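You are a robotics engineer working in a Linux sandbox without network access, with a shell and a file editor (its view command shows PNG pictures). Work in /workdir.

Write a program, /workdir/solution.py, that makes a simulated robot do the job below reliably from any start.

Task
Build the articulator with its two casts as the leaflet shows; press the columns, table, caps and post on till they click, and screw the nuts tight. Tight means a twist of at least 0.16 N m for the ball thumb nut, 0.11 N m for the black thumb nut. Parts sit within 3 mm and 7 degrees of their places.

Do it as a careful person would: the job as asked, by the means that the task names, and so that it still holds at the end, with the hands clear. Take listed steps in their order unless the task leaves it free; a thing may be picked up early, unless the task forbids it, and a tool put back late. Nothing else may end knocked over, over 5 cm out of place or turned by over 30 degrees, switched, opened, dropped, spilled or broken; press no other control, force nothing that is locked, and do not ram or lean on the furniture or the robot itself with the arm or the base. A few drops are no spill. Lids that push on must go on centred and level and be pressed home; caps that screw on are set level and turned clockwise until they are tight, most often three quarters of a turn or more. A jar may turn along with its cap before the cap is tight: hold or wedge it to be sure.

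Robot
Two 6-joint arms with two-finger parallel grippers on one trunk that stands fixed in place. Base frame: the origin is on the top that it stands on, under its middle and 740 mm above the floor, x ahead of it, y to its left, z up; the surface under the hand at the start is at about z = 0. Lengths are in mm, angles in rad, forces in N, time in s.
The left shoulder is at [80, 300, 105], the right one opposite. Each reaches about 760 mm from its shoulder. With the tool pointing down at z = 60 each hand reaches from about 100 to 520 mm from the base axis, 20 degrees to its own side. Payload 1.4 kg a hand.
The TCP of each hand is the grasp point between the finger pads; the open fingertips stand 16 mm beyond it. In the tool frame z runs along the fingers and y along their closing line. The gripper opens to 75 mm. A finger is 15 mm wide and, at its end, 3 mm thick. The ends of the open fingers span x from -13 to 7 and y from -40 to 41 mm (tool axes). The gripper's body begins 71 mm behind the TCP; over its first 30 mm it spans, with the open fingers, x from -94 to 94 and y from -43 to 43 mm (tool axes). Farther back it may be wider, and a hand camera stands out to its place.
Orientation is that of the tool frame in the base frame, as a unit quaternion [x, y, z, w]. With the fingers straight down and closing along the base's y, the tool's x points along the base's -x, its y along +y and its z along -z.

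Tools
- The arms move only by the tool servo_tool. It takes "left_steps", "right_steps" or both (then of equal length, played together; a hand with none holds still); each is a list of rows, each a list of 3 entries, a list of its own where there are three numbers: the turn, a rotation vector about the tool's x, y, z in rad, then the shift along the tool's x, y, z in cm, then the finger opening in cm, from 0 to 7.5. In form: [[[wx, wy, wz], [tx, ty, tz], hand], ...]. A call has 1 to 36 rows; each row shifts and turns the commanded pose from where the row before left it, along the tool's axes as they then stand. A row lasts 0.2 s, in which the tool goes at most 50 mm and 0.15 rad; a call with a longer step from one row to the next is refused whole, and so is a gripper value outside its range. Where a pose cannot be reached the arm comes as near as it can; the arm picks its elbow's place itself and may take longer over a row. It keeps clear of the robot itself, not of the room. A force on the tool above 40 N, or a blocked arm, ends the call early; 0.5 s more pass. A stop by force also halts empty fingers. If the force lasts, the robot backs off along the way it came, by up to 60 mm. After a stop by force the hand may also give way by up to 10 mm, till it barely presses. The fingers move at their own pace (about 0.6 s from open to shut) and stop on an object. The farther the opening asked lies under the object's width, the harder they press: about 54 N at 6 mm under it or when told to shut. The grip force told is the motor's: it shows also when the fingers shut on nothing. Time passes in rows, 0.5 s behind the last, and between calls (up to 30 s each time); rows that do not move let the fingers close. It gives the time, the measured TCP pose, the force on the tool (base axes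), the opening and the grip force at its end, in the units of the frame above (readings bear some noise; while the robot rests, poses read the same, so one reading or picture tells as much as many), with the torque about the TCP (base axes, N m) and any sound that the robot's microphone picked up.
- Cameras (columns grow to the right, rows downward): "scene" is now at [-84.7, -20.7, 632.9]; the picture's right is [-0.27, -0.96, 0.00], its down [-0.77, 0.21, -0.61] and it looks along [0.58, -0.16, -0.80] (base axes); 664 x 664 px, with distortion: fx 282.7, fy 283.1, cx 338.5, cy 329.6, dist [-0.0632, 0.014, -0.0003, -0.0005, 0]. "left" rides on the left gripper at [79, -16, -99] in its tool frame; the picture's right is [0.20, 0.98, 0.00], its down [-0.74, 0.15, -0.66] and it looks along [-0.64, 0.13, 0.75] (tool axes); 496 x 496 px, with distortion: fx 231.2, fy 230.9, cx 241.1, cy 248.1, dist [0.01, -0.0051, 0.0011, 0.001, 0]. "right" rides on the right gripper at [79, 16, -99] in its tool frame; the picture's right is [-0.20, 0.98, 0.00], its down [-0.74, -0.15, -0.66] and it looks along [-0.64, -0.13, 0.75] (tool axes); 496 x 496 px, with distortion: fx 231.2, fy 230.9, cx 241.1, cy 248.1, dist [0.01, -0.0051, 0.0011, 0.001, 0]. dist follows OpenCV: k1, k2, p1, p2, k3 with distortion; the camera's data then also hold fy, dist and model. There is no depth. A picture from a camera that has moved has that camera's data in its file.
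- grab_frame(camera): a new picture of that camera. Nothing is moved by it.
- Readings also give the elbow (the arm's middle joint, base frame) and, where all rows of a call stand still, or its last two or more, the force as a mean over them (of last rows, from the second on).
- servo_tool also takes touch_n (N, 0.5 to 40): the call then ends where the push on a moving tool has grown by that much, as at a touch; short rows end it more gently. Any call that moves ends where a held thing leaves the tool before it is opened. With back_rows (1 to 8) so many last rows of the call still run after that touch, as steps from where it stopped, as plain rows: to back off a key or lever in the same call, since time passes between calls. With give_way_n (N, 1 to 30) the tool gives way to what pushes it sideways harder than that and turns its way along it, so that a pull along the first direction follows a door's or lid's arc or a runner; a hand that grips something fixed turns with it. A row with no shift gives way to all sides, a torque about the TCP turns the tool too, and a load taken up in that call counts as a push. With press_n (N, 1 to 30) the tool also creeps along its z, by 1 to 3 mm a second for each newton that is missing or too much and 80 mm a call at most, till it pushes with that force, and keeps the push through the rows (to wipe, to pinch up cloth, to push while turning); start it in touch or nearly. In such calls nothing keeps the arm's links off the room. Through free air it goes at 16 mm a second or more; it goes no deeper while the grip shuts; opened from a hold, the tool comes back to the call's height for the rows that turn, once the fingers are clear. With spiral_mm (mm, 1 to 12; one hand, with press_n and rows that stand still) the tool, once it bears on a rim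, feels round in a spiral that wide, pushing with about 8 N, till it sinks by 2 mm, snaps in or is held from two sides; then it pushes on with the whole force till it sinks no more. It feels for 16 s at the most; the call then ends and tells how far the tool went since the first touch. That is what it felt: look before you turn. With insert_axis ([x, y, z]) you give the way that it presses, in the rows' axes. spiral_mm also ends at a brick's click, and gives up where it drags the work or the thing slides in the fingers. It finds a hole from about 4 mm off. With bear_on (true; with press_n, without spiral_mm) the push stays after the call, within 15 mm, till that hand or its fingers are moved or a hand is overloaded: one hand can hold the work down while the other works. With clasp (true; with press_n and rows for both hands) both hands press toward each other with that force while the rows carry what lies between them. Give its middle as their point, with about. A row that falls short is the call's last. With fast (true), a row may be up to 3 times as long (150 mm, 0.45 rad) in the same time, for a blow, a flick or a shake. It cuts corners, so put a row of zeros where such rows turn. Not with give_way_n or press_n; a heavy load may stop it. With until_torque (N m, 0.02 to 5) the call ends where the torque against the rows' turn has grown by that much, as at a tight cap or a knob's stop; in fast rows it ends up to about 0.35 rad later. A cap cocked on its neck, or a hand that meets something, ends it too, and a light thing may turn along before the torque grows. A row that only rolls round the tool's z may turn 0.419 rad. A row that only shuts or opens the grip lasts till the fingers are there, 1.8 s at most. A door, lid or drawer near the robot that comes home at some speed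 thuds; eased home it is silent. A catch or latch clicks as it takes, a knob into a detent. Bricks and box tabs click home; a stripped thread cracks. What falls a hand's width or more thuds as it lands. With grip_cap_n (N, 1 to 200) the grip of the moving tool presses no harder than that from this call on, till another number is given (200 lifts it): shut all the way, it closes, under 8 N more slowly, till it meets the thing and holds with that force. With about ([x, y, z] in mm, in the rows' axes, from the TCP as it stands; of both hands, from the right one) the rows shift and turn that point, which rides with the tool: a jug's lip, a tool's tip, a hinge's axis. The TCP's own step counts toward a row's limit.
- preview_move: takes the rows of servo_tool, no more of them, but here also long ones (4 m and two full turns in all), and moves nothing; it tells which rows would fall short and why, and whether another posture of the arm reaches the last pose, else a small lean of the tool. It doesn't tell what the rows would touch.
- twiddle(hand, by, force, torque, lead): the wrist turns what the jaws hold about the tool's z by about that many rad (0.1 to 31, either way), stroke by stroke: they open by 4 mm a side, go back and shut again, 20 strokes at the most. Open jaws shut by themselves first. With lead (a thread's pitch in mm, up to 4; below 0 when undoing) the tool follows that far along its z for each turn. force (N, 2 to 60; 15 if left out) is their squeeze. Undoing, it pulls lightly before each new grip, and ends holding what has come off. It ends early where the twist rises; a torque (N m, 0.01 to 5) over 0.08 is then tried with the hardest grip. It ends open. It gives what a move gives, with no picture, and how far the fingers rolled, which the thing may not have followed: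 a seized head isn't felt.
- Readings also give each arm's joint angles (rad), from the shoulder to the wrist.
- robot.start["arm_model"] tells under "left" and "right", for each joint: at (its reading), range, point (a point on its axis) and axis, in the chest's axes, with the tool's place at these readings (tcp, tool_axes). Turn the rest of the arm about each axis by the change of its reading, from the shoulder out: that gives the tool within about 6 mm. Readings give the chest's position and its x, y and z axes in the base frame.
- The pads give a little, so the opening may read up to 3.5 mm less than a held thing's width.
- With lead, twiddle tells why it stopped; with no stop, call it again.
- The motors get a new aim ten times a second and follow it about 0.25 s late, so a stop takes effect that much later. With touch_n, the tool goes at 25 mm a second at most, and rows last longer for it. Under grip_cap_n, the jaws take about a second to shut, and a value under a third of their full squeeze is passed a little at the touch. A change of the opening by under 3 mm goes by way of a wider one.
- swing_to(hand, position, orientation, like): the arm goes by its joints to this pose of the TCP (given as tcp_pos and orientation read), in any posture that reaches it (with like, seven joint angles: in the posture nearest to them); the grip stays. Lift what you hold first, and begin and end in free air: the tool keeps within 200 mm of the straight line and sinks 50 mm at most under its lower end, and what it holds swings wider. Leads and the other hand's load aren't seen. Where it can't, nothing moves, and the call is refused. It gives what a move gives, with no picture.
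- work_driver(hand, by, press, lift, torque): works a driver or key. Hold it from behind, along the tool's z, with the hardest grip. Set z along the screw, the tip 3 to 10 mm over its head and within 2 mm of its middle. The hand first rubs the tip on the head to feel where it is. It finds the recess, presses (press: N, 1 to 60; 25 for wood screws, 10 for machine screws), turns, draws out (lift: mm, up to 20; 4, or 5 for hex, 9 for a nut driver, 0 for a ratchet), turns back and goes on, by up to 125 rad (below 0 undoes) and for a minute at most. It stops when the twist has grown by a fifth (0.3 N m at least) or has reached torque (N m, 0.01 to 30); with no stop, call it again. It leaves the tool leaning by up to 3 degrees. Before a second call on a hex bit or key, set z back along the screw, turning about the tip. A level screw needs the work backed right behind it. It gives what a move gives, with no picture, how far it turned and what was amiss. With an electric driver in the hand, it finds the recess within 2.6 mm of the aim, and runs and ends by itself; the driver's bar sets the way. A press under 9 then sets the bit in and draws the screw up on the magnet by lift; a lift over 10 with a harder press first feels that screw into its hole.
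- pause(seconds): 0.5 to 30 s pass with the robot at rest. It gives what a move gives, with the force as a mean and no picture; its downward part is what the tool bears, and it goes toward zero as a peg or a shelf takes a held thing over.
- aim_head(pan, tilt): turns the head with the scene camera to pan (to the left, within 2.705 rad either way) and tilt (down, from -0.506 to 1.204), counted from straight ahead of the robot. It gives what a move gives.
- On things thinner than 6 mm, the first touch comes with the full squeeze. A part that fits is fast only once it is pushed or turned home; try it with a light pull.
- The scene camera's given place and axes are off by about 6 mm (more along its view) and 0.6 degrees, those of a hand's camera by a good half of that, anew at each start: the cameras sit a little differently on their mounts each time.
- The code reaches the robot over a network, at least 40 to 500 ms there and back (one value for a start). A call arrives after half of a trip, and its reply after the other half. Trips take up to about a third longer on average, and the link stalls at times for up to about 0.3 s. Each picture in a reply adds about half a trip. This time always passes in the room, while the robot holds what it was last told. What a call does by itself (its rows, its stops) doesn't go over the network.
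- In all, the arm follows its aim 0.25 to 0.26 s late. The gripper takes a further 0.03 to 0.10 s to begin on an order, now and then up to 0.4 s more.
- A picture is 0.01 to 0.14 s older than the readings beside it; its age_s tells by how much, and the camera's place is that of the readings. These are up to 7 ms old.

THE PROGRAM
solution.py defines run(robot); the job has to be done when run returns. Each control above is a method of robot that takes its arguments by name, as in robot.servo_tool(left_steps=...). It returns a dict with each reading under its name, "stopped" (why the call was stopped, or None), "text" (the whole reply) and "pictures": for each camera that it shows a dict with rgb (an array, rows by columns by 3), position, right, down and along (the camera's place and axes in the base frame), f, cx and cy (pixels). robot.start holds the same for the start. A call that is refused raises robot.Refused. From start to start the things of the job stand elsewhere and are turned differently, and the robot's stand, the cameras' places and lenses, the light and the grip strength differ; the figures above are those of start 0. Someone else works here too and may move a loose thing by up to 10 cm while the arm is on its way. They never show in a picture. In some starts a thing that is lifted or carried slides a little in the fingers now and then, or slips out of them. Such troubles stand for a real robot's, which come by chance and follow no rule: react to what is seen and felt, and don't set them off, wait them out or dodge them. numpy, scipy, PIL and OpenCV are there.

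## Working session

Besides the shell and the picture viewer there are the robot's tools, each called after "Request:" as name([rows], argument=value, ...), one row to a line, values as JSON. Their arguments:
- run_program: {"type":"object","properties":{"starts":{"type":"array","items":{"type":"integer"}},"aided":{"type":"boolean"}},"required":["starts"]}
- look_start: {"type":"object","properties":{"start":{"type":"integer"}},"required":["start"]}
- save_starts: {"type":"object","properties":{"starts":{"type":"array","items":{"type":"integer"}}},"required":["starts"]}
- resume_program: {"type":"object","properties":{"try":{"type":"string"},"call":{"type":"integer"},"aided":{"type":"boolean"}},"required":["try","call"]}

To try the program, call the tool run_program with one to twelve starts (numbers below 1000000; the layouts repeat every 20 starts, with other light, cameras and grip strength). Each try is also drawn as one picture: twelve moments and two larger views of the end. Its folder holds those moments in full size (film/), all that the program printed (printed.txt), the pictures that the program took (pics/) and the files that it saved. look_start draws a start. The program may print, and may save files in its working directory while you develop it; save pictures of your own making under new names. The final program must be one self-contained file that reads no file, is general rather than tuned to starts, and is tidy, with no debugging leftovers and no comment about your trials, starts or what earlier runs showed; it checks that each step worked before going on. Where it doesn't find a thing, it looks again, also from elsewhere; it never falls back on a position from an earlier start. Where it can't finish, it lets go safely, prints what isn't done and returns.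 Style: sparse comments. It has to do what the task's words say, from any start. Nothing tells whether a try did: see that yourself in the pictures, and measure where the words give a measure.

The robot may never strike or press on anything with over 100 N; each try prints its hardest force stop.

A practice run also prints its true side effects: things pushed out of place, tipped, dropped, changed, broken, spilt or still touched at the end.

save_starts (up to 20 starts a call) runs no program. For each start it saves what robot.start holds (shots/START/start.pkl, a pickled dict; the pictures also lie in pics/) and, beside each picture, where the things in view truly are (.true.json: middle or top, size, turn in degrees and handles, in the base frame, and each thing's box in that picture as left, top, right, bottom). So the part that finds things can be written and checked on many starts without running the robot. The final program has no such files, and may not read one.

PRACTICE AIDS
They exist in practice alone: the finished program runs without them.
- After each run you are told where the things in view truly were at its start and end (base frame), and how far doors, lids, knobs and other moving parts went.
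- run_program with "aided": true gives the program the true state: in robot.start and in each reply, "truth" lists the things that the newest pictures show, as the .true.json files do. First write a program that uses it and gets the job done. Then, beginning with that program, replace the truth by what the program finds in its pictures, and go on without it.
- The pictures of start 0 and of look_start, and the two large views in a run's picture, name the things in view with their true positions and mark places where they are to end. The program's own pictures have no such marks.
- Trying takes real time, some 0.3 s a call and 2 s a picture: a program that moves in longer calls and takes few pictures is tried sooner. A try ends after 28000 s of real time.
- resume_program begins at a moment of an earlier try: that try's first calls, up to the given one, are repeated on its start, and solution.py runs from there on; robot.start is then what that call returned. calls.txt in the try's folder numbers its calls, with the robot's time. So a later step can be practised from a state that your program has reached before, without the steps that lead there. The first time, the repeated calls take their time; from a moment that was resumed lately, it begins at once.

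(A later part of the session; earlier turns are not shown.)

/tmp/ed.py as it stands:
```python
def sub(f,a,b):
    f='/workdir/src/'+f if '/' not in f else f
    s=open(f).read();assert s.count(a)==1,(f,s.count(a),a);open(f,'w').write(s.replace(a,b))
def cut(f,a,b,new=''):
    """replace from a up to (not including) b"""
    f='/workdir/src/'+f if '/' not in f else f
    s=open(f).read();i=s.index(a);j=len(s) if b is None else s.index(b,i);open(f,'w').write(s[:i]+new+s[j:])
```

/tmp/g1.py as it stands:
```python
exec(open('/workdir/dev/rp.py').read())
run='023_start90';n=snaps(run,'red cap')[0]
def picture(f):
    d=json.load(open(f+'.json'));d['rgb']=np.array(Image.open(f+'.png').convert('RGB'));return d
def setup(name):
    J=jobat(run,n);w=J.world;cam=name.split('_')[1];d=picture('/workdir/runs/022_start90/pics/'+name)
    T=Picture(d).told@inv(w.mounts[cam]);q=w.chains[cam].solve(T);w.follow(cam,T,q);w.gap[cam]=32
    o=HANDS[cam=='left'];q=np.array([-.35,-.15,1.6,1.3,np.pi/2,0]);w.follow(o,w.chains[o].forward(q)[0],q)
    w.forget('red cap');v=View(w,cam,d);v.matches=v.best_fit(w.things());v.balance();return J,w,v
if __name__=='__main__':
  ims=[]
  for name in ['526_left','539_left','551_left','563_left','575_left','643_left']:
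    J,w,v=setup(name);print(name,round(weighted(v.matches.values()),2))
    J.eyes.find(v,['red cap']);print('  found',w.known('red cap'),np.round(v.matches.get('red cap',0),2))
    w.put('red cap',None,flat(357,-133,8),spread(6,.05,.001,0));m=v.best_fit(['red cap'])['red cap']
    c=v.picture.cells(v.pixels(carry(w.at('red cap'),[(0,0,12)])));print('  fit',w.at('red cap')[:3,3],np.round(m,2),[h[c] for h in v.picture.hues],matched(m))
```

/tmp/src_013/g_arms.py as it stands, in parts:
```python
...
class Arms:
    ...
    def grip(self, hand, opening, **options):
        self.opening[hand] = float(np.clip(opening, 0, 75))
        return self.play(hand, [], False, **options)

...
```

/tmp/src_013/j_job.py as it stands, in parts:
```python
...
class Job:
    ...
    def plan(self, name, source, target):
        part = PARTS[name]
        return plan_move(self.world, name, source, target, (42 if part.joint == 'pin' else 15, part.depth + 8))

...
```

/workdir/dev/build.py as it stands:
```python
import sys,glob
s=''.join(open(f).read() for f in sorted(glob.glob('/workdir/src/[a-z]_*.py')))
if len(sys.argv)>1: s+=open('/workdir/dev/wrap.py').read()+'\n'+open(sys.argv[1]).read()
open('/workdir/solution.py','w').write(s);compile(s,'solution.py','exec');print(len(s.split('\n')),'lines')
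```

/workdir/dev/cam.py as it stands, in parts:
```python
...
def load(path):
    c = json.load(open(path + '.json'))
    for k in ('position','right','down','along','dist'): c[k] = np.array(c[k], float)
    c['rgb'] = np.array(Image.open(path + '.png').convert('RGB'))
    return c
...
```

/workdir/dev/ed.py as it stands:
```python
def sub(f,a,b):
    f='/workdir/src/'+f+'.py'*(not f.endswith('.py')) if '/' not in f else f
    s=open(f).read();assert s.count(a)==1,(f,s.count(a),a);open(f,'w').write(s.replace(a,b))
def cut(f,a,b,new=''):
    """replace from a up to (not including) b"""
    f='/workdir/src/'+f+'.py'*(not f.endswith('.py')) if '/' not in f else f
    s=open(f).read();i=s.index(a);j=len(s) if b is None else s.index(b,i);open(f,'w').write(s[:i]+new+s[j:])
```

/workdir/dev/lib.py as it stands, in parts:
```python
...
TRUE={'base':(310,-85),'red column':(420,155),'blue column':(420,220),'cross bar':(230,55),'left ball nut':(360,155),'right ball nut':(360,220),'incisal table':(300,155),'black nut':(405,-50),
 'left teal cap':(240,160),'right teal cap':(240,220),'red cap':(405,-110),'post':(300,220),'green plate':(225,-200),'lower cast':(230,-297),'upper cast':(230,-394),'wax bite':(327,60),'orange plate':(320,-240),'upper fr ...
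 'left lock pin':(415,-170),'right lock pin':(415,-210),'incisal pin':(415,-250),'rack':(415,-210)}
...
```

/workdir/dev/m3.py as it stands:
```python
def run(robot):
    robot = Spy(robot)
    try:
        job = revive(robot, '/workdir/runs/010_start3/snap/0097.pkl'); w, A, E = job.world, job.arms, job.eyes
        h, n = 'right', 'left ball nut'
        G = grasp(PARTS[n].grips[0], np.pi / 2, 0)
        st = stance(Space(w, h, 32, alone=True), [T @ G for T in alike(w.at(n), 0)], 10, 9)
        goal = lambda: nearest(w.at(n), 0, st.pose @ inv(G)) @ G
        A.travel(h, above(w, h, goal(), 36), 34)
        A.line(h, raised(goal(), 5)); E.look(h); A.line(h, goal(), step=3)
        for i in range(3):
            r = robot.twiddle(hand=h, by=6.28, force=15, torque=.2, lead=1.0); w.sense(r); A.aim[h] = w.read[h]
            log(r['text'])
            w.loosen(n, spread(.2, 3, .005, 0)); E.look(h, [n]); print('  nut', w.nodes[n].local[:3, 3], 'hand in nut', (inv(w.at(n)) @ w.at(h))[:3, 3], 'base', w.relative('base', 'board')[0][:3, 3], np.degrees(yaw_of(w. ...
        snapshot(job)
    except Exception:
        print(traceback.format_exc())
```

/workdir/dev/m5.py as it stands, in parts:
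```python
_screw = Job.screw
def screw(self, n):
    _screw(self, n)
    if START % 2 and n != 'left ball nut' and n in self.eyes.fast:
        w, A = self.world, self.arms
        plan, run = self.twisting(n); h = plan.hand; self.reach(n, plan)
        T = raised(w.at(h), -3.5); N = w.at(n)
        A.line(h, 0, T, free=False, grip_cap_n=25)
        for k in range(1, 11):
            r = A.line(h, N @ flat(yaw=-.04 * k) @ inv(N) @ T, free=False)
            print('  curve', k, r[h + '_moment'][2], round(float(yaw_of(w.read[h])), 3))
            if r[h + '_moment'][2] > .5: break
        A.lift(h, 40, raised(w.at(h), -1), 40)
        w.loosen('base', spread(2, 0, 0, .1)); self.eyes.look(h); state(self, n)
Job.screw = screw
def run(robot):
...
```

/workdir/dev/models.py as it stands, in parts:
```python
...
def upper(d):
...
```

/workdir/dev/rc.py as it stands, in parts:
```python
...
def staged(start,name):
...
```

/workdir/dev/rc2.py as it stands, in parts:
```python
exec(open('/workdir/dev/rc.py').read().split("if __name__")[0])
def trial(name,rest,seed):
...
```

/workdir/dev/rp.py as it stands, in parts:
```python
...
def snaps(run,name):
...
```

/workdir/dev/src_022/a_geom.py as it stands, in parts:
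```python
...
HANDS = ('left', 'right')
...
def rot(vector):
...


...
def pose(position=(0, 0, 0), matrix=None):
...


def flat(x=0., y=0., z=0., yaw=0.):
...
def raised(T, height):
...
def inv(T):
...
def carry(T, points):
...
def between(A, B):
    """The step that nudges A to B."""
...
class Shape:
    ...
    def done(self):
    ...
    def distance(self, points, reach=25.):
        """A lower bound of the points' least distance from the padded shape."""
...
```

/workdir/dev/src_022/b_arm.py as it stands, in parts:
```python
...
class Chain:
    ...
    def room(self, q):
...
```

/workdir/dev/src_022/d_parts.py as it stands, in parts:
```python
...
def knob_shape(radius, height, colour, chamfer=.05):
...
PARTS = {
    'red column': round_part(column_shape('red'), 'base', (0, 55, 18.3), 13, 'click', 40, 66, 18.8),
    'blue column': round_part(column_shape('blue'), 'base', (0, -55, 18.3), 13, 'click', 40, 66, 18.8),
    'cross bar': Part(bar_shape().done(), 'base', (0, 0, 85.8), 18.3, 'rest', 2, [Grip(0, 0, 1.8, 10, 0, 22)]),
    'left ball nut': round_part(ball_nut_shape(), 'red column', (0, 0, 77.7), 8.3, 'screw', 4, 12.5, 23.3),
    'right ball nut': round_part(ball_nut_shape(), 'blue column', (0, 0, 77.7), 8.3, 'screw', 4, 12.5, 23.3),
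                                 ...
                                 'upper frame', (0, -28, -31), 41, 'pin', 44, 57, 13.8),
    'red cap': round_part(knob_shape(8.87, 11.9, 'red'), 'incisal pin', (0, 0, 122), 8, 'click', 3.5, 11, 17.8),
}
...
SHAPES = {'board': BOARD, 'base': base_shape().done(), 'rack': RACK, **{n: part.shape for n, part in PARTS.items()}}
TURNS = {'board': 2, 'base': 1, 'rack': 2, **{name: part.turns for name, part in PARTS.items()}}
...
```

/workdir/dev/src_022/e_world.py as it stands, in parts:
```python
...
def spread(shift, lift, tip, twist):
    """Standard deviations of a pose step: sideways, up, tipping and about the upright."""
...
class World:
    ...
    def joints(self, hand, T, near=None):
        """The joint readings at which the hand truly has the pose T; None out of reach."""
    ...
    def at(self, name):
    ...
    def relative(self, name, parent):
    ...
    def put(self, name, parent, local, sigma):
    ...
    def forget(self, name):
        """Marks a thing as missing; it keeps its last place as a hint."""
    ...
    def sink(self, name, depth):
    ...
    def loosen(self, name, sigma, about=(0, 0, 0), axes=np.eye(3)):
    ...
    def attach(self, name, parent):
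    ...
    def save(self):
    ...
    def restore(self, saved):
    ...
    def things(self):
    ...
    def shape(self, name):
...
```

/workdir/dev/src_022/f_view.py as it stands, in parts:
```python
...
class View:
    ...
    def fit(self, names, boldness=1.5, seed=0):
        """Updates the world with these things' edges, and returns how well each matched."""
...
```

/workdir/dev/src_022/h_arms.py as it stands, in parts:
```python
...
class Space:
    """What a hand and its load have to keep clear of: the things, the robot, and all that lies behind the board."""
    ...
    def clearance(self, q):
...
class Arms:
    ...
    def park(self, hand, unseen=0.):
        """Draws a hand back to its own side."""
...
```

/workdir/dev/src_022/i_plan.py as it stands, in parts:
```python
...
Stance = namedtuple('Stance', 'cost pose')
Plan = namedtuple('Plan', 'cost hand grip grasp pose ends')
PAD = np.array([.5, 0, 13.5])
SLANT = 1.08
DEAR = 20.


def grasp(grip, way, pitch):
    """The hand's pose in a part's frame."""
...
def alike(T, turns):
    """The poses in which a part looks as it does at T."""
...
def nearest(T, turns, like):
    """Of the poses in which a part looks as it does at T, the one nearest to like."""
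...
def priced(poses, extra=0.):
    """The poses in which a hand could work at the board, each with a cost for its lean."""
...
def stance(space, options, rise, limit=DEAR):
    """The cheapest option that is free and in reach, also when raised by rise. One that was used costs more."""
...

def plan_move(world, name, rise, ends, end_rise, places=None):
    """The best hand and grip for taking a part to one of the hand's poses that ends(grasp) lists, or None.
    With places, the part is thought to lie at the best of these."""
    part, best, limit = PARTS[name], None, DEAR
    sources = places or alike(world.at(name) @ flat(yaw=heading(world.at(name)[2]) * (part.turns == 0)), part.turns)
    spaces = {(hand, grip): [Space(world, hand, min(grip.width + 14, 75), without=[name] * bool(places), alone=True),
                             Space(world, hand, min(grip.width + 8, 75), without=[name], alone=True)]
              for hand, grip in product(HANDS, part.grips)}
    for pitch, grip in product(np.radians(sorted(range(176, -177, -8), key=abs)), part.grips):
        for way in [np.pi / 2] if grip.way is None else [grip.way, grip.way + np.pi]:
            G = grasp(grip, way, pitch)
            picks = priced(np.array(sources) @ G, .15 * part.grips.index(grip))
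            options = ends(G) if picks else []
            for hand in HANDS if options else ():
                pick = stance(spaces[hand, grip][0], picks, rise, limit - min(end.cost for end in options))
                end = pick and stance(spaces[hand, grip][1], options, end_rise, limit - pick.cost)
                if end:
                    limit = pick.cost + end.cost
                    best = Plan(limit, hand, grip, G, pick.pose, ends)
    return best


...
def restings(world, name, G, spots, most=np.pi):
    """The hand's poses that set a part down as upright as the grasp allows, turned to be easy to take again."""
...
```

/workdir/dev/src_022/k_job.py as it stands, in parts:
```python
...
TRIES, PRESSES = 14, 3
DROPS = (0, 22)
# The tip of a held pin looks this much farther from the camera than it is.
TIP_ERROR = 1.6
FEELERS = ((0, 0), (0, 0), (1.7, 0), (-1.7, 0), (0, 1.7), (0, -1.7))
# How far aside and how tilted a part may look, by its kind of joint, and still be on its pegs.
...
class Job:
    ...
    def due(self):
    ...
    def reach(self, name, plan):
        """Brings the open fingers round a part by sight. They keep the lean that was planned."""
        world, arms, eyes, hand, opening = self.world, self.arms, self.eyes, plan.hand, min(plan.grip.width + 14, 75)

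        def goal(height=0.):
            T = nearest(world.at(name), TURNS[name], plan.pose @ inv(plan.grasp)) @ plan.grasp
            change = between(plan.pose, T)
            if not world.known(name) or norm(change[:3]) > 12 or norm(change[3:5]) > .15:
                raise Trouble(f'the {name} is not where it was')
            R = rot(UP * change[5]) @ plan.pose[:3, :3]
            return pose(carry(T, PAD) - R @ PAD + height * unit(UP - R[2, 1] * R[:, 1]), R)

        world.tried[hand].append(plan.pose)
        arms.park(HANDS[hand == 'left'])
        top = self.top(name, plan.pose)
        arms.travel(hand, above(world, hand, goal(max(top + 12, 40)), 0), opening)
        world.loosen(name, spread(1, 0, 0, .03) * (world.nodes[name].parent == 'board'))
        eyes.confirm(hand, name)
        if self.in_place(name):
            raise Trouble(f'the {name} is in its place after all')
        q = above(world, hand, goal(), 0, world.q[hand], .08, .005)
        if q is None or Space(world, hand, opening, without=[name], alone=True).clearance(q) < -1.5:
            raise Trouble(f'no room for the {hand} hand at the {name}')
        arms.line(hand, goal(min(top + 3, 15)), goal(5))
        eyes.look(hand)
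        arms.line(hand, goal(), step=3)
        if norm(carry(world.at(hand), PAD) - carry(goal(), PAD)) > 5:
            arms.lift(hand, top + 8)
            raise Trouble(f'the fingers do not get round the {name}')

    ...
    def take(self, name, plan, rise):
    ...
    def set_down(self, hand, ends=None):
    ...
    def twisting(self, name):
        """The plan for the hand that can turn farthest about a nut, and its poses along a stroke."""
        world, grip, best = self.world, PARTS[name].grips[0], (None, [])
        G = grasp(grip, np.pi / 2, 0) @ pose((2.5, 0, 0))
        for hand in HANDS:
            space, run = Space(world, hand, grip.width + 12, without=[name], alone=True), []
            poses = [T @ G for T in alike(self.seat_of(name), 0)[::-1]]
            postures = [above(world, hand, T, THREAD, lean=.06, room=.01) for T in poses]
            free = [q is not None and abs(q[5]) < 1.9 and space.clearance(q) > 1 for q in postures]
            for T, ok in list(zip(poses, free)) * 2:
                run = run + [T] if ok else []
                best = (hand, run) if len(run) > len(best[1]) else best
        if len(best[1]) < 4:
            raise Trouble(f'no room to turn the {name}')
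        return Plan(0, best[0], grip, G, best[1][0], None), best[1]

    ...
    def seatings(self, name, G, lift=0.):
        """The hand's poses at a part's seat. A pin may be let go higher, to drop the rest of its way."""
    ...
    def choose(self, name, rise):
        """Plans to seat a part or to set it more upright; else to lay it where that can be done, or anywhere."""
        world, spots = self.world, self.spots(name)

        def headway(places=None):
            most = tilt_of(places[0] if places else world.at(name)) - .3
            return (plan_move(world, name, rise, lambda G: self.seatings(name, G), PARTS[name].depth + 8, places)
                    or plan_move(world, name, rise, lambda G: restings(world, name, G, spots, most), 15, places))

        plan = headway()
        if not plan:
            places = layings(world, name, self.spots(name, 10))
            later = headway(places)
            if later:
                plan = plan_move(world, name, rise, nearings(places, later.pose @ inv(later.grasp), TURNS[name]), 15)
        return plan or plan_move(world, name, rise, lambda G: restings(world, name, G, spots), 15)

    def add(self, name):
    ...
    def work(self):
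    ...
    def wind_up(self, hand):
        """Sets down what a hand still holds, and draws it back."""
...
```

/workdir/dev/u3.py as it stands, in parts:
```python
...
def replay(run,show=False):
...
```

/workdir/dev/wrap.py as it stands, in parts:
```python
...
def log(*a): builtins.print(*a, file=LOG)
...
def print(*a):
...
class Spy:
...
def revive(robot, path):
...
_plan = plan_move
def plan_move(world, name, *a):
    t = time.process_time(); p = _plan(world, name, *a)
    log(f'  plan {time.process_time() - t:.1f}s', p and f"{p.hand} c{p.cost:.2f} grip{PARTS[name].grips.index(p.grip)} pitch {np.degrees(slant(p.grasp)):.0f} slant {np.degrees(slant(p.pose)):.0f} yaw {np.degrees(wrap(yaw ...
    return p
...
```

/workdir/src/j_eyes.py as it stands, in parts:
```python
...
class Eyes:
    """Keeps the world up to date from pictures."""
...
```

View /workdir/pics/a.png

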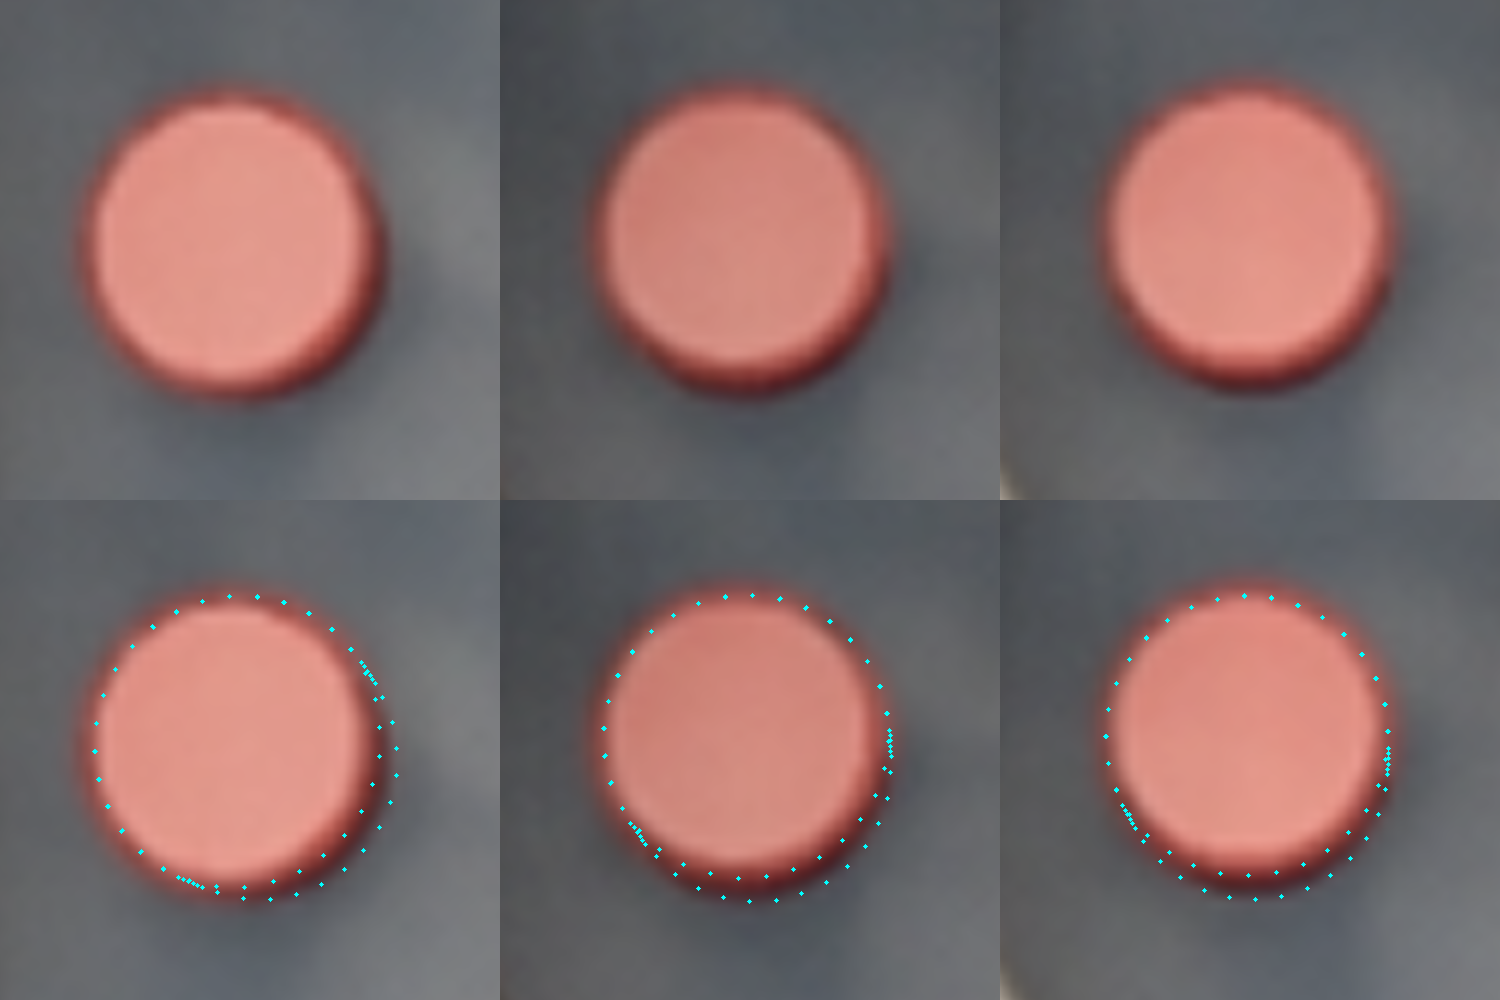

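```bash
cd /workdir && cat > /tmp/g4.py <<'E'
exec(open('/tmp/g1.py').read().split("if __name__")[0])
views=[]
for name in ['526_left','539_left','551_left','563_left','643_left']:
    J,w,v=setup(name);w.put('red cap',None,flat(350,-137,8),spread(1,.05,.001,0));views.append(('above',w,v,w.save()))
import copy
for r in ['021_start72','021_start74','021_start76','021_start79','021_start82','023_start90']:
    _look=Eyes.look;k=[0]
    def spy(self,camera,*a):
        v=_look(self,camera,*a);k[0]+=1
        m=v.matches.get('red cap')
        if m and m.share>.5:
            v2=copy.deepcopy(v);views.append(('held' if self.arms.load[camera] else 'board' if self.world.nodes['red cap'].parent=='board' else 'seated',v2.world,v2,v2.world.save()))
        return v
    Eyes.look=spy;replay(r,snaps(r,'red cap')[-1],'red cap');Eyes.look=_look
for rad,ch in [(8.87,.05),(8.87,.4),(8.87,.6),(8.95,.6),(8.87,.8),(9,.8),(9,1.)]:
    sh=knob_shape(rad,11.9,'red',ch).done();out={}
    for kind,w,v,s in views:
        w.restore(s);w.nodes['red cap'].shape=sh;w.loosen('red cap',spread(.7,.3*(kind!='above'),.005,0))
        m=v.fit(['red cap']).get('red cap');out.setdefault(kind,[]).append(m.edge)
    print(rad,ch,{k:(len(x),round(np.mean(x),3),round(min(x),2)) for k,x in out.items()})
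E
python3 /tmp/g4.py 2>&1 | sed 's/np.float64//g' | tail
```

```text
8.87 0.05 {'above': (5, (0.582), (0.49)), 'board': (12, (0.973), (0.9)), 'seated': (6, (0.937), (0.83))}
8.87 0.4 {'above': (5, (0.781), (0.69)), 'board': (12, (0.872), (0.82)), 'seated': (6, (0.902), (0.8))}
8.87 0.6 {'above': (5, (0.784), (0.67)), 'board': (12, (0.814), (0.74)), 'seated': (6, (0.877), (0.8))}
8.95 0.6 {'above': (5, (0.735), (0.58)), 'board': (12, (0.818), (0.75)), 'seated': (6, (0.908), (0.86))}
8.87 0.8 {'above': (5, (0.784), (0.7)), 'board': (12, (0.811), (0.7)), 'seated': (6, (0.856), (0.81))}
9 0.8 {'above': (5, (0.714), (0.55)), 'board': (12, (0.825), (0.73)), 'seated': (6, (0.863), (0.8))}
9 1.0 {'above': (5, (0.718), (0.55)), 'board': (12, (0.794), (0.71)), 'seated': (6, (0.856), (0.8))}
```

```bash
cd /workdir && sed -i 's/for rad,ch in \[.*\]:/for rad,ch in [(8.87,.05),(8.87,.15),(8.8,.15),(8.87,.22),(8.8,.22),(8.87,.3),(8.75,.05)]:/' /tmp/g4.py && python3 /tmp/g4.py 2>&1 | sed 's/np.float64//g' | tail -7
cat > /tmp/g5.py <<'E'
exec(open('/workdir/dev/rc.py').read().split("if __name__")[0])
def trial(name,p):
    J=staged(0,name);w=J.world;sh=SHAPES[name];T=flat(*p,8);P=carry(T,sh.cloud)
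    gap=min(w.shape(n).distance(carry(inv(w.at(n)),P)) for n in w.things() if n not in('board',name))
    if gap<8 or abs(p[0]-305)>150-sh.radius*.7: return ' '
    w.put(name,None,T,np.zeros(6));w.attach(name,'board');plan=J.choose(name,15)
    if not plan: return 'X'
    space=Space(w,plan.hand,min(plan.grip.width+8,75),without=[name],alone=True)
    return plan.hand[0] if stance(space,J.seatings(name,plan.grasp,2.5),PARTS[name].depth+3) else plan.hand[0].upper()
name=sys.argv[1];x0,y0=TRUE[name]
for x in range(440,300,-15):
    print(x,' '.join(trial(name,(x,y)) if np.hypot(x-x0,y-y0)<101 else ' ' for y in range(y0+100,y0-101,-20)),flush=True)
E
(timeout 500 python3 /tmp/g5.py "red cap" > /tmp/ta.txt 2>&1 & timeout 500 python3 /tmp/g5.py "black nut" > /tmp/tb.txt 2>&1; wait); cat /tmp/ta.txt /tmp/tb.txt
```

```text
8.87 0.05 {'above': (5, (0.582), (0.49)), 'board': (12, (0.973), (0.9)), 'seated': (6, (0.937), (0.83))}
8.87 0.15 {'above': (5, (0.621), (0.49)), 'board': (12, (0.964), (0.88)), 'seated': (6, (0.942), (0.85))}
8.8 0.15 {'above': (5, (0.745), (0.68)), 'board': (12, (0.962), (0.92)), 'seated': (6, (0.943), (0.85))}
8.87 0.22 {'above': (5, (0.662), (0.44)), 'board': (12, (0.955), (0.89)), 'seated': (6, (0.94), (0.85))}
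8.8 0.22 {'above': (5, (0.772), (0.72)), 'board': (12, (0.946), (0.9)), 'seated': (6, (0.935), (0.82))}
8.87 0.3 {'above': (5, (0.723), (0.53)), 'board': (12, (0.945), (0.89)), 'seated': (6, (0.933), (0.83))}
8.75 0.05 {'above': (5, (0.708), (0.55)), 'board': (12, (0.965), (0.91)), 'seated': (6, (0.944), (0.85))}
440   r r r r r r        
425   r r r r r r        
410 r r r r r r r        
395 r r r r r r r        
380   r r r r r r l r r  
365   r r l l l l r r r  
350   X X X X X X X r r  
335                      
320                      
305                      
440   l r r r r r r l r  
425   r r r r r r        
410 l r r r r r r        
395 r r r r r r r        
380   r r r r r r r   r  
365   r r r r l l l X l  
350   r r                
335     l                
320                      
305                      
```

```bash
cd /workdir && cat > /tmp/e2.py <<'E'
exec(open('/workdir/dev/ed.py').read())
sub('d_parts',"knob_shape(8.87, 11.9, 'red'),","knob_shape(8.8, 11.9, 'red', .22),")
sub('i_plan','''def plan_move(world, name, rise, ends, end_rise, places=None):
    """The best hand and grip for taking a part to one of the hand's poses that ends(grasp) lists, or None.
    With places, the part is thought to lie at the best of these."""
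''','''def plan_move(world, name, rise, ends, end_rise, places=None, rolls=(0,)):
    """The best hand and grip for taking a part to one of the hand's poses that ends(grasp) lists, or None.
    With places, the part is thought to lie at the best of these. With rolls, the hand comes at it askew."""
''')
sub('i_plan','''    spaces = {(hand, grip): [''','''    askew = [pose(PAD, rot((roll, 0, 0))) @ pose(-PAD) for roll in rolls]
    spaces = {(hand, grip): [''')
sub('i_plan','''            picks = priced(np.array(sources) @ G, .15 * part.grips.index(grip))
''','''            picks = priced(np.concatenate([np.array(sources) @ G @ A for A in askew]), .15 * part.grips.index(grip))
''')
sub('k_job','''        return plan or plan_move(world, name, rise, lambda G: restings(world, name, G, spots), 15)
''','''        for rolls in ((0,), (ROLL, -ROLL)):
            plan = plan or plan_move(world, name, rise, lambda G: restings(world, name, G, spots), 15, rolls=rolls)
        return plan
''')
sub('k_job','''DROPS = (0, 22)
''','''DROPS = (0, 22)
# How far the hand may roll aside to get at a part that lies close to something tall.
ROLL = .12
''')
E
python3 /tmp/e2.py; sed -i 's/for x in range(440,300,-15)/for x in eval(sys.argv[2])/; s/gap<8/gap<3/' /tmp/g5.py
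(timeout 550 python3 /tmp/g5.py "red cap" "(358,353,348,344)" > /tmp/ta.txt 2>&1 & timeout 550 python3 /tmp/g5.py "black nut" "(368,362,356,350)" > /tmp/tb.txt 2>&1; wait); cat /tmp/ta.txt /tmp/tb.txt; cat dev/m6.py | head -30
```

```text
358   r l l l l l r r r  
353   r l l l l l l r r  
348   X X X X X X X r r  
344   X X X X X X X r r  
368   r r r r r l l r l  
362   r r r r l l l l l  
356   r r r r l l l l X  
350   r r l X X X X X X  
SETS = [['red column', 'left ball nut', 'incisal table', 'left teal cap', 'post'], ['lower cast', 'green plate', 'black nut', 'red cap', 'left lock pin'],
        ['blue column', 'cross bar', 'wax bite', 'right teal cap', 'right ball nut'], ['upper cast', 'orange plate', 'upper frame', 'incisal pin', 'right lock pin']]
def final(name):
    return np.eye(4) if name == 'base' else final(PARTS[name].on) @ pose(PARTS[name].seat)
def run(robot):
    robot = Spy(robot)
    try:
        job = Job(robot); w, A, E = job.world, job.arms, job.eyes
        E.discover(); snapshot(job); rng = np.random.default_rng(START)
        Eyes.find = lambda *a: None
        for name in SETS[START % 4]:
            try:
                if not w.known(name): continue
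                part = PARTS[name]; seat = w.at('base') @ final(name); rise = 42 if name in PINS else 15
                plan = plan_move(w, name, rise, lambda G: priced([raised(T, 20) @ G for T in alike(seat, part.turns)]), 10)
                job.take(name, plan, rise); h = plan.hand
                space = Space(w, h, w.gap[h], name)
                end = next(filter(None, (stance(space, priced([raised(T, z) @ inv(w.nodes[name].local) for T in alike(seat, part.turns)]), 3) for z in (part.depth + 15, 40, 20, 8))))
                path = space.route(w.q[h], w.joints(h, end.pose)); k = int(rng.integers(max(1, len(path) // 3), len(path) + 1))
                gap = w.gap[h]; A.load[h] = None
                A.play(h, path[:k - 1] + [gap + 8] + path[k - 1:k + 1] + [gap + 8] * 4)
                w.forget(name); log('DROP', name, w.at(name)[:3, 3], k, len(path)); snapshot(job)
                A.lift(h, 30, 75); E.look(h)
                B = nearest(w.at('board'), 2, np.eye(4)); x, y, _ = carry(inv(B), w.at(name)[:3, 3]); E.survey(x, y); snapshot(job)
            except (Trouble, StopIteration, AttributeError) as t:
                print(name, t)
                for h in HANDS:
                    if A.load[h]: w.forget(A.load[h]); A.load[h] = None; A.play(h, [75])
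        for s in STATIONS[:6]: E.survey(*s); snapshot(job)
        E.overview(); snapshot(job)
```

```bash
cd /workdir && cat > /tmp/e3.py <<'E'
exec(open('/workdir/dev/ed.py').read())
sub('k_job','''        def goal(height=0.):
            T = nearest(world.at(name), TURNS[name], plan.pose @ inv(plan.grasp)) @ plan.grasp
            change = between(plan.pose, T)
''','''        def gripping():
            return nearest(world.at(name), TURNS[name], plan.pose @ inv(plan.grasp)) @ plan.grasp

        def goal(height=0.):
            T = gripping()
            change = between(planned, T)
''')
sub('k_job','''        world.tried[hand].append(plan.pose)
        arms.park(HANDS[hand == 'left'])
        top = self.top(name, plan.pose)
''','''        planned, top = gripping(), self.top(name, plan.pose)
        world.tried[hand].append(plan.pose)
        arms.park(HANDS[hand == 'left'])
''')
sub('k_job',"ROLL = .12\n","ROLLS = (.1, -.1, .2, -.2)\n")
sub('k_job',"for rolls in ((0,), (ROLL, -ROLL)):","for rolls in ((0,), ROLLS):")
E
python3 /tmp/e3.py
(timeout 550 python3 /tmp/g5.py "red cap" "(353,350,347,344)" > /tmp/ta.txt 2>&1 & timeout 550 python3 /tmp/g5.py "black nut" "(362,356,353,350)" > /tmp/tb.txt 2>&1; wait); cat /tmp/ta.txt /tmp/tb.txt
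```

```text
353   r l l l l l l r r  
350   r X X X X X X r r  
347   X X X X X X X r r  
344   X X X X X X X r r  
362   r r r r l l l l l  
356   r r r r X X X X X  
353   r r r X X X X X X  
350   r r l X X X X X X  
```

```bash
cd /workdir && cat > /tmp/e4.py <<'E'
exec(open('/workdir/dev/ed.py').read())
sub('i_plan','''    askew = [pose(PAD, rot((roll, 0, 0))) @ pose(-PAD) for roll in rolls]
''','')
sub('i_plan','''    for pitch, grip in product(np.radians(sorted(range(176, -177, -8), key=abs)), part.grips):
''','''    for roll, pitch, grip in product(rolls, np.radians(sorted(range(176, -177, -8), key=abs)), part.grips):
''')
sub('i_plan','''            G = grasp(grip, way, pitch)
            picks = priced(np.concatenate([np.array(sources) @ G @ A for A in askew]), .15 * part.grips.index(grip))
''','''            G = raised(grasp(grip, way, pitch), abs(roll) * grip.width / 2)
            askew = G @ pose(PAD, rot((roll, 0, 0))) @ pose(-PAD)
            picks = priced(np.array(sources) @ askew, .15 * part.grips.index(grip))
''')
sub('k_job',"ROLLS = (.1, -.1, .2, -.2)\n","ROLLS = (.11, -.11, .22, -.22)\n")
E
python3 /tmp/e4.py
(time timeout 550 python3 /tmp/g5.py "red cap" "(353,350,347,344)" > /tmp/ta.txt 2>&1 & timeout 550 python3 /tmp/g5.py "black nut" "(362,356,353,350)" > /tmp/tb.txt 2>&1; wait); cat /tmp/ta.txt /tmp/tb.txt
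```

```text
353   r l l l l l l r r  
350   R X X X X X R r r  
347   R X X X X X X r r  
344   R X X X X X X r r  
362   r r r r l l l R l  
356   r r r r r r r l l  
353   r r r r r X X X X  
350   r r l R X X X X X  
real	3m20.024s
user	3m18.241s
sys	0m0.176s
```

```bash
cd /workdir && cat > /tmp/g6.py <<'E'
exec(open('/workdir/dev/rc.py').read().split("if __name__")[0])
name='red cap';J=staged(0,name);w=J.world;w.put(name,None,flat(349,-110,8),np.zeros(6));w.attach(name,'board');grip=PARTS[name].grips[0]
for hand in HANDS:
  for gap in (32,26):
    sp=Space(w,hand,gap,alone=True)
    for roll in (0,.11,-.11,.22,-.22):
        best=[]
        for pitch in range(-56,57,8):
            G=raised(grasp(grip,np.pi/2,np.radians(pitch)),abs(roll)*grip.width/2)@pose(PAD,rot((roll,0,0)))@pose(-PAD)
            for k,S in enumerate(alike(w.at(name),0)):
                T=S@G;q=w.joints(hand,T)
                if w.room(hand,q)>.06:
                    c=[sp.clearance(q)]
                    if c[0]>-6:
                        c+=[sp.clearance(x) if x is not None else -99 for x in (w.joints(hand,raised(T,h),q) for h in (7,15))];best.append((round(min(c),1),pitch,k*15,np.round(c,1).tolist()))
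        print(hand,gap,roll,sorted(best)[::-1][:3])
E
python3 /tmp/g6.py | sed 's/np.float64//g'
```

```text
left 32 0 [((-1.5), -40, 60, [-1.5, -0.8, 2.7]), ((-1.6), -32, 60, [-1.6, -0.9, 2.3]), ((-5.4), -24, 60, [-5.4, -2.3, -1.7])]
left 32 0.11 [((-1.8), -40, 60, [-1.8, -0.8, -0.3]), ((-2.2), -32, 45, [-2.2, -0.4, 3.6]), ((-3.7), -32, 60, [-2.2, -2.7, -3.7])]
left 32 -0.11 [((-1.2), -32, 60, [-1.2, 1.0, 3.8]), ((-1.3), -24, 60, [-1.3, -0.0, 4.2]), ((-1.4), -16, 60, [-1.4, -0.9, 0.7])]
left 32 0.22 [((-2.5), 48, 255, [-2.5, -1.6, 0.2]), ((-2.5), -40, 45, [-2.5, -0.7, 3.5]), ((-4.1), 48, 270, [-4.0, -4.0, -4.1])]
left 32 -0.22 [((-1.5), -32, 75, [-1.5, 0.7, 6.4]), ((-1.6), -24, 75, [-1.6, 0.7, 4.4]), ((-2.5), -40, 75, [-2.5, 0.7, 6.4])]
left 26 0 [((1.1), -40, 60, [1.1, 1.1, 4.8]), ((1.0), -32, 60, [1.0, 1.0, 2.3]), ((-5.4), -24, 60, [-5.4, -2.3, -1.7])]
left 26 0.11 [((-0.3), -40, 60, [0.9, 0.8, -0.3]), ((-2.2), -32, 45, [-2.2, -0.2, 3.6]), ((-3.7), -32, 60, [-2.2, -2.7, -3.7])]
left 26 -0.11 [((1.3), -32, 60, [1.3, 1.6, 3.8]), ((1.2), -24, 60, [1.2, 1.2, 4.1]), ((-0.2), -16, 60, [0.6, -0.2, 0.7])]
left 26 0.22 [((-2.5), 48, 255, [-2.5, -1.6, 0.2]), ((-2.5), -40, 45, [-2.5, 1.5, 5.5]), ((-4.1), 48, 270, [-4.0, -4.0, -4.1])]
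left 26 -0.22 [((1.2), -32, 75, [1.2, 2.6, 6.4]), ((1.1), -24, 75, [1.1, 2.3, 4.4]), ((-2.5), -40, 75, [-2.5, 2.6, 6.4])]
right 32 0 [((-3.3), -24, 300, [-3.3, -1.6, -0.7])]
right 32 0.11 [((-4.7), -16, 285, [-4.7, -4.5, -4.7]), ((-4.7), -24, 285, [-4.7, -2.8, -2.7]), ((-5.1), -24, 300, [-5.1, -0.2, 4.2])]
right 32 -0.11 []
right 32 0.22 [((-1.1), -16, 300, [-1.1, 0.4, 3.6]), ((-1.7), -16, 285, [-1.7, 0.2, 2.9]), ((-1.8), -8, 285, [-1.8, -0.7, 0.4])]
right 32 -0.22 [((-2.5), -8, 90, [-2.3, -2.3, -2.5]), ((-2.7), 0, 90, [-2.2, -2.7, -2.7]), ((-2.8), 0, 75, [-2.8, -2.4, -2.3])]
right 26 0 [((-3.3), -24, 300, [-3.3, -0.6, -0.6])]
right 26 0.11 [((-4.5), -24, 300, [-4.5, 0.9, 5.7]), ((-4.5), -24, 285, [-4.5, -2.8, -2.7]), ((-4.7), -16, 285, [-4.7, -4.5, -4.7])]
right 26 -0.11 []
right 26 0.22 [((0.2), -16, 300, [0.2, 0.4, 3.6]), ((-0.6), -16, 285, [-0.6, 1.5, 3.0]), ((-0.7), -8, 285, [0.1, -0.7, 0.4])]
right 26 -0.22 [((-2.3), -8, 90, [-2.3, -2.3, -2.3]), ((-2.7), 0, 90, [-1.7, -2.7, -2.7]), ((-2.8), 0, 75, [-2.8, -2.4, -2.3])]
```

```bash
cd /workdir && cp dev/src_022/i_plan.py dev/src_022/k_job.py src/ && cat > /tmp/e5.py <<'E'
exec(open('/workdir/dev/ed.py').read())
sub('i_plan',"'cost hand grip grasp pose ends')","'cost hand grip opening grasp pose ends')")
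sub('i_plan',"DEAR = 20.\n","DEAR = 20.\n# How much wider than a part the fingers open: as a rule, and where there is no room for that.\nWIDE, NARROW = 14, 6\n")
sub('i_plan',"def plan_move(world, name, rise, ends, end_rise, places=None):","def plan_move(world, name, rise, ends, end_rise, places=None, play=WIDE):")
sub('i_plan',"""    spaces = {(hand, grip): [Space(world, hand, min(grip.width + 14, 75), without=[name] * bool(places), alone=True),
""","""    openings = {grip: min(grip.width + play, 75) for grip in part.grips}
    spaces = {(hand, grip): [Space(world, hand, openings[grip], without=[name] * bool(places), alone=True),
""")
sub('i_plan',"Plan(limit, hand, grip, G, pick.pose, ends)","Plan(limit, hand, grip, openings[grip], G, pick.pose, ends)")
sub('k_job',"world, arms, eyes, hand, opening = self.world, self.arms, self.eyes, plan.hand, min(plan.grip.width + 14, 75)","world, arms, eyes, hand, opening = self.world, self.arms, self.eyes, plan.hand, plan.opening")
sub('k_job',"Plan(0, best[0], grip, G, best[1][0], None)","Plan(0, best[0], grip, grip.width + WIDE, G, best[1][0], None)")
sub('k_job','''        return plan or plan_move(world, name, rise, lambda G: restings(world, name, G, spots), 15)
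''','''        for play in (WIDE, NARROW):
            plan = plan or plan_move(world, name, rise, lambda G: restings(world, name, G, spots), 15, play=play)
        return plan
''')
E
python3 /tmp/e5.py; sed -i 's/def plan_move(world, name, \*a):/def plan_move(world, name, *a, **k):/; s/p = _plan(world, name, \*a)/p = _plan(world, name, *a, **k)/' dev/wrap.py
(timeout 550 python3 /tmp/g5.py "red cap" "(353,350,347,344)" > /tmp/ta.txt 2>&1 & timeout 550 python3 /tmp/g5.py "black nut" "(362,356,353,350)" > /tmp/tb.txt 2>&1; wait); cat /tmp/ta.txt /tmp/tb.txt
```

```text
353   r l l l l l l r r  
350   l l l l l l r r r  
347   X X X X X X X r r  
344   X X X X X X X r r  
362   r r r r l l l l l  
356   r r r r l l l l l  
353   r r r r l l l l X  
350   r r l X X X X X X  
```

```bash
cd /workdir && grep -l revive dev/m*.py; grep -n "revive" -B3 -A12 dev/m5.py | head -50; sed -n 463,467p runs/023_start90/calls.txt
```

```text
dev/m3.py
463 853.8 s grab_frame
464 855.9 s servo_tool
465 856.0 s grab_frame
466 862.1 s servo_tool
467 862.2 s grab_frame
```

```bash
cd /workdir && grep -n "revive" -B4 -A6 dev/m3.py | head -30; cat > dev/m8.py <<'E'
TRIES = 6
def run(robot):
    robot = Spy(robot)
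    try:
        job = revive(robot, '/workdir/runs/023_start90/snap/0465.pkl'); w, A, E = job.world, job.arms, job.eyes
        name = 'red cap'
        spot = pose(carry(w.at('base'), (40.5, -50, 1)))
        ends = lambda G: priced([T @ G for T in alike(spot, 0)])
        plan = plan_move(w, name, 15, ends, 15)
        job.take(name, plan, 15); job.set_down(plan.hand, ends)
        builtins.print('laid at', w.relative(name, 'base')[0][:3, 3])
        A.park(plan.hand); w.put(name, 'board', w.relative(name, 'board')[0], spread(1, 0, 0, 0)); w.sink(name, 0); w.forget(name)
        job.eyes.discover = lambda: None
        job.work()
        for hand in HANDS: job.wind_up(hand)
        builtins.print('due', job.due())
    except Exception as e:
        log(traceback.format_exc()); builtins.print(repr(e))
E
python3 dev/build.py dev/m8.py
```

```text
1-def run(robot):
2-    robot = Spy(robot)
3-    try:
4:        job = revive(robot, '/workdir/runs/010_start3/snap/0097.pkl'); w, A, E = job.world, job.arms, job.eyes
5-        h, n = 'right', 'left ball nut'
6-        G = grasp(PARTS[n].grips[0], np.pi / 2, 0)
7-        st = stance(Space(w, h, 32, alone=True), [T @ G for T in alike(w.at(n), 0)], 10, 9)
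8-        goal = lambda: nearest(w.at(n), 0, st.pose @ inv(G)) @ G
9-        A.travel(h, above(w, h, goal(), 36), 34)
10-        A.line(h, raised(goal(), 5)); E.look(h); A.line(h, goal(), step=3)
2434 lines
```

Request:
resume_program(try="023_start90", call=465)

```text
start 90: the program ran to its end; ended at 907 s after 27 calls; force stops 0; side effects: none; picture: runs/024_start90/film.png
truly, at the start (base frame, mm): cross bar middle [230.0, 55.0, 13.0], turned -90.0 degrees; green mounting plate middle [225.0, -200.0, 16.0], turned -90.0 degrees; yellow lower cast middle [230.0, -297.0, 28.0], turned -90.0 degrees; pink wax bite middle [327.0, 60.0, 14.0], turned -90.0 degrees; orange mounting plate middle [320.0, -240.0, 22.0], turned -90.0 degrees; upper frame middle [371.0, -360.0, 21.0], turned -90.0 degrees; yellow lock pin middle [415.0, -170.0, 37.0], turned -90.0 degrees; yellow lock pin middle [415.0, -210.0, 37.0], turned -90.0 degrees; incisal pin middle [415.0, -248.0, 73.0], turned -90.0 degrees; red column middle [420.0, 155.0, 51.0], turned -90.0 degrees; blue column middle [420.0, 220.0, 51.0], turned -90.0 degrees; ball thumb nut middle [360.0, 155.0, 24.0], turned -90.0 degrees; ball thumb nut middle [360.0, 220.0, 24.0], turned -90.0 degrees; incisal table middle [300.0, 155.0, 14.0], turned -90.0 degrees; black thumb nut middle [405.0, -50.0, 15.0], turned -90.0 degrees; teal condyle cap middle [240.0, 160.0, 14.0], turned -90.0 degrees
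truly, at the end (base frame, mm): cross bar middle [310.0, -84.0, 99.0], turned -89.0 degrees; green mounting plate middle [250.0, -85.0, 34.0], turned -91.0 degrees; yellow lower cast middle [250.0, -85.0, 55.0], turned -91.0 degrees; pink wax bite middle [250.0, -85.0, 77.0], turned -92.0 degrees; blue upper cast middle [249.0, -85.0, 102.0], turned -92.0 degrees; orange mounting plate middle [250.0, -85.0, 132.0], turned -92.0 degrees; upper frame middle [252.0, -85.0, 139.0], turned -90.0 degrees; yellow lock pin middle [310.0, -56.0, 124.0], turned -32.0 degrees; yellow lock pin middle [311.0, -112.0, 124.0], turned -35.0 degrees; incisal pin middle [193.0, -86.0, 103.0], turned -45.0 degrees; red column middle [310.0, -30.0, 69.0], turned -79.0 degrees; blue column middle [310.0, -140.0, 69.0], turned -136.0 degrees; ball thumb nut middle [310.0, -140.0, 120.0], turned -141.0 degrees; ball thumb nut middle [310.0, -30.0, 120.0], turned -152.0 degrees; incisal table middle [192.0, -85.0, 32.0], turned -142.0 degrees; black thumb nut middle [244.0, -85.0, 144.0], turned -163.0 degrees
laid at [ 39.27 -49.83  -7.42]
AttributeError("Can't get local object 'run.<locals>.<lambda>'")
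```

```bash
cd /workdir; cut -c1-220 runs/024_start90/log.txt | head -60; ls runs/024_start90/ov
```

```text
  plan 1.5s left c2.16 grip0 pitch 32 slant 32 yaw 73
466 t861  r=15rows [ 131.  -238.4  -94.2] [0.62 0.09 1.56] g21 -> [312.4, -392.7, 216.0] F [2.4, -1.1, 3.0] M [0.04, -0.04, 0.02] gap 21.3 0.0
467 t869  l=34rows [  16.1 -287.2  292.5] [-0.2   0.11 -1.7 ] g32 -> [403.8, -103.8, 69.4] F [-5.4, 3.3, 0.3] M [-0.01, 0.04, -0.01] gap 32.0 0.2
468 LOOK left 0.3s all 0.88 {'wax bite': [0.51, 67.44, 0.32, 0.15, 0.0], 'upper cast': [0.27, 82.24, 0.67, 0.07, 0.0], 'right lock pin': [0.23, 52.0, 0.49, 0.11, 0.0], 'red cap': [0.8, 144.49, 0.88, 1.0, 0.0]}
469 t871  l=4rows [-17.2  -2.   30.5] [0. 0. 0.] g32 -> [405.1, -106.7, 36.1] F [-0.1, 1.5, 2.1] M [0.01, 0.1, 0.0] gap 32.0 0.1
470 LOOK left 0.3s all 0.93 {'red cap': [0.51, 177.06, 0.74, 1.0, 0.0]}
471 t872  l=2rows [-3.3 -1.   5. ] [ 0. -0. -0.] g32 -> [405.7, -106.8, 30.2] F [-1.0, 0.7, 2.6] M [-0.03, 0.03, 0.0] gap 32.0 0.1
472 t873  l=1rows [0. 0. 0.] [0. 0. 0.] g0 grip_cap_n=200 -> [406.1, -106.2, 28.9] F [-5.0, 2.6, 0.6] M [0.02, 0.05, 0.01] gap 16.6 51.6
473 t874  l=2rows [  6.7   0.3 -12.3] [-0. -0. -0.] g0 -> [406.6, -105.3, 38.5] F [-1.2, 0.0, -2.7] M [-0.08, -0.03, -0.01] gap 16.6 52.0
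474 t876  l=4rows [39.4 40.3 16. ] [-0.12 -0.    0.2 ] g0 -> [354.9, -130.9, 49.8] F [-8.1, 6.1, -0.6] M [0.06, -0.07, 0.04] gap 16.6 51.6
475 LOOK left 0.3s all 0.92 {'red cap': [0.99, 105.0, 0.52, 0.64, 0.0]}
476 t877  l=3rows [-3.4 -0.8  6.1] [-0.    0.01 -0.01] g0 -> [355.0, -130.8, 42.7] F [-0.1, -1.3, 2.9] M [0.1, 0.01, -0.01] gap 16.6 51.9
477 LOOK left 0.2s all 0.87 {'base': [0.58, 584.74, 0.89, 0.3, 0.0], 'red cap': [0.92, 102.2, 0.48, 0.57, 0.0]}
478 t879  l=4rows [ 0.  -0.5 -1.1] [-0.    0.04 -0.  ] g0 -> [356.1, -131.3, 43.9] F [-0.1, 0.5, 1.6] M [0.06, -0.01, 0.03] gap 16.6 51.6
479 LOOK left 0.2s all 0.89 {'red cap': [0.95, 101.69, 0.55, 0.57, 0.0]}
480 t881  l=5rows [-5.2  0.2  8.2] [0.   0.01 0.  ] g0 touch_n=10 -> [354.8, -131.1, 32.5] F [0.3, -1.3, 0.8] M [0.06, -0.06, -0.01] gap 16.6 52.3
481 t882  l=3rows [ 2.8  0.8 -4.1] [ 0. -0. -0.] g26 -> [354.5, -130.3, 34.5] F [-0.5, -1.1, -2.6] M [-0.02, 0.01, -0.01] gap 25.4 0.1
482 LOOK left 0.2s all 0.93 {'red cap': [1.0, 171.48, 0.53, 1.0, 0.0]}
483 t891  l=36rows [  58.7  231.1 -450.7] [-0.12 -0.31  1.74] g26 -> [326.5, 373.5, 252.7] F [-0.6, -0.9, 1.3] M [0.01, -0.06, -0.06] gap 25.4 0.0
484 t892  l=4rows [27.6 16.5 27.2] [-0.05  0.16 -0.41] g26 -> [313.0, 392.2, 216.2] F [-3.1, -2.3, -4.7] M [0.07, 0.01, -0.06] gap 25.4 0.1
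485 t895  r=8rows [-31.5 257.1  90.3] [-0.13  0.37 -0.64] g75 -> [370.8, -146.0, 139.4] F [-5.8, -2.2, -1.6] M [0.05, -0.01, 0.01] gap 75.0 0.0
486 LOOK right 0.1s all 0.84 {'green plate': [0.75, 123.57, 0.11, 0.21, 0.0], 'upper cast': [0.61, 72.0, 1.0, 0.07, 0.0]}
  FIND 1.3s {} still ['red cap']
487 t899  r=8rows [  56.9 -251.3  -92.1] [ 0.13 -0.37  0.64] g75 -> [311.4, -390.9, 216.0] F [3.3, -1.2, 3.8] M [0.03, 0.09, 0.01] gap 75.0 0.1
488 LOOK scene 0.2s all 0.92 {}
  FIND 1.5s {} still ['red cap']
489 t903  r=9rows [-37.4 345.3  22.1] [-0.36  0.1  -0.75] g75 -> [342.3, -63.6, 220.3] F [-5.8, -4.9, -5.8] M [0.04, 0.0, 0.06] gap 75.0 0.0
490 LOOK right 0.2s all 0.85 {'orange plate': [0.6, 59.92, 0.59, 0.09, 0.0]}
  FIND 1.1s {} still ['red cap']
491 t907  r=7rows [  67.9 -152.2   62. ] [0.15 0.3  0.25] g75 -> [338.8, -224.6, 138.2] F [4.6, 0.9, 2.5] M [0.03, 0.07, -0.01] gap 75.0 0.1
492 LOOK right 0.2s all 0.83 {'wax bite': [0.58, 104.0, 0.86, 0.17, 0.0], 'upper cast': [0.56, 153.6, 0.95, 0.15, 0.0]}
  FIND 1.3s {'red cap': ([350, -135], 0, [0.99, 124.12, 0.79, 1.0, 0.0])} still []
ADD red cap
Traceback (most recent call last):
  File "solution.py", line 2429, in run
    job.work()
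    ~~~~~~~~^^
  File "solution.py", line 2294, in work
    self.add(name)
    ~~~~~~~~^^^^^^
  File "solution.py", line 2397, in add
    log('ADD', name); snapshot(self)
                      ~~~~~~~~^^^^^^
  File "solution.py", line 2384, in snapshot
    pickle.dump((w, plain(job.arms), plain(job.eyes), plain(job), job.arms.robot.n), open(f'snap/{job.arms.robot.n:04d}.pkl', 'wb'))
    ~~~~~~~~~~~^^^^^^^^^^^^^^^^^^^^^^^^^^^^^^^^^^^^^^^^^^^^^^^^^^^^^^^^^^^^^^^^^^^^^^^^^^^^^^^^^^^^^^^^^^^^^^^^^^^^^^^^^^^^^^^^^^^^^
AttributeError: Can't get local object 'run.<locals>.<lambda>'

0468.jpg
0470.jpg
0475.jpg
0477.jpg
0479.jpg
0482.jpg
0486.jpg
0486f.jpg
0488.jpg
0488f.jpg
0490.jpg
0490f.jpg
0492.jpg
0492f.jpg
```

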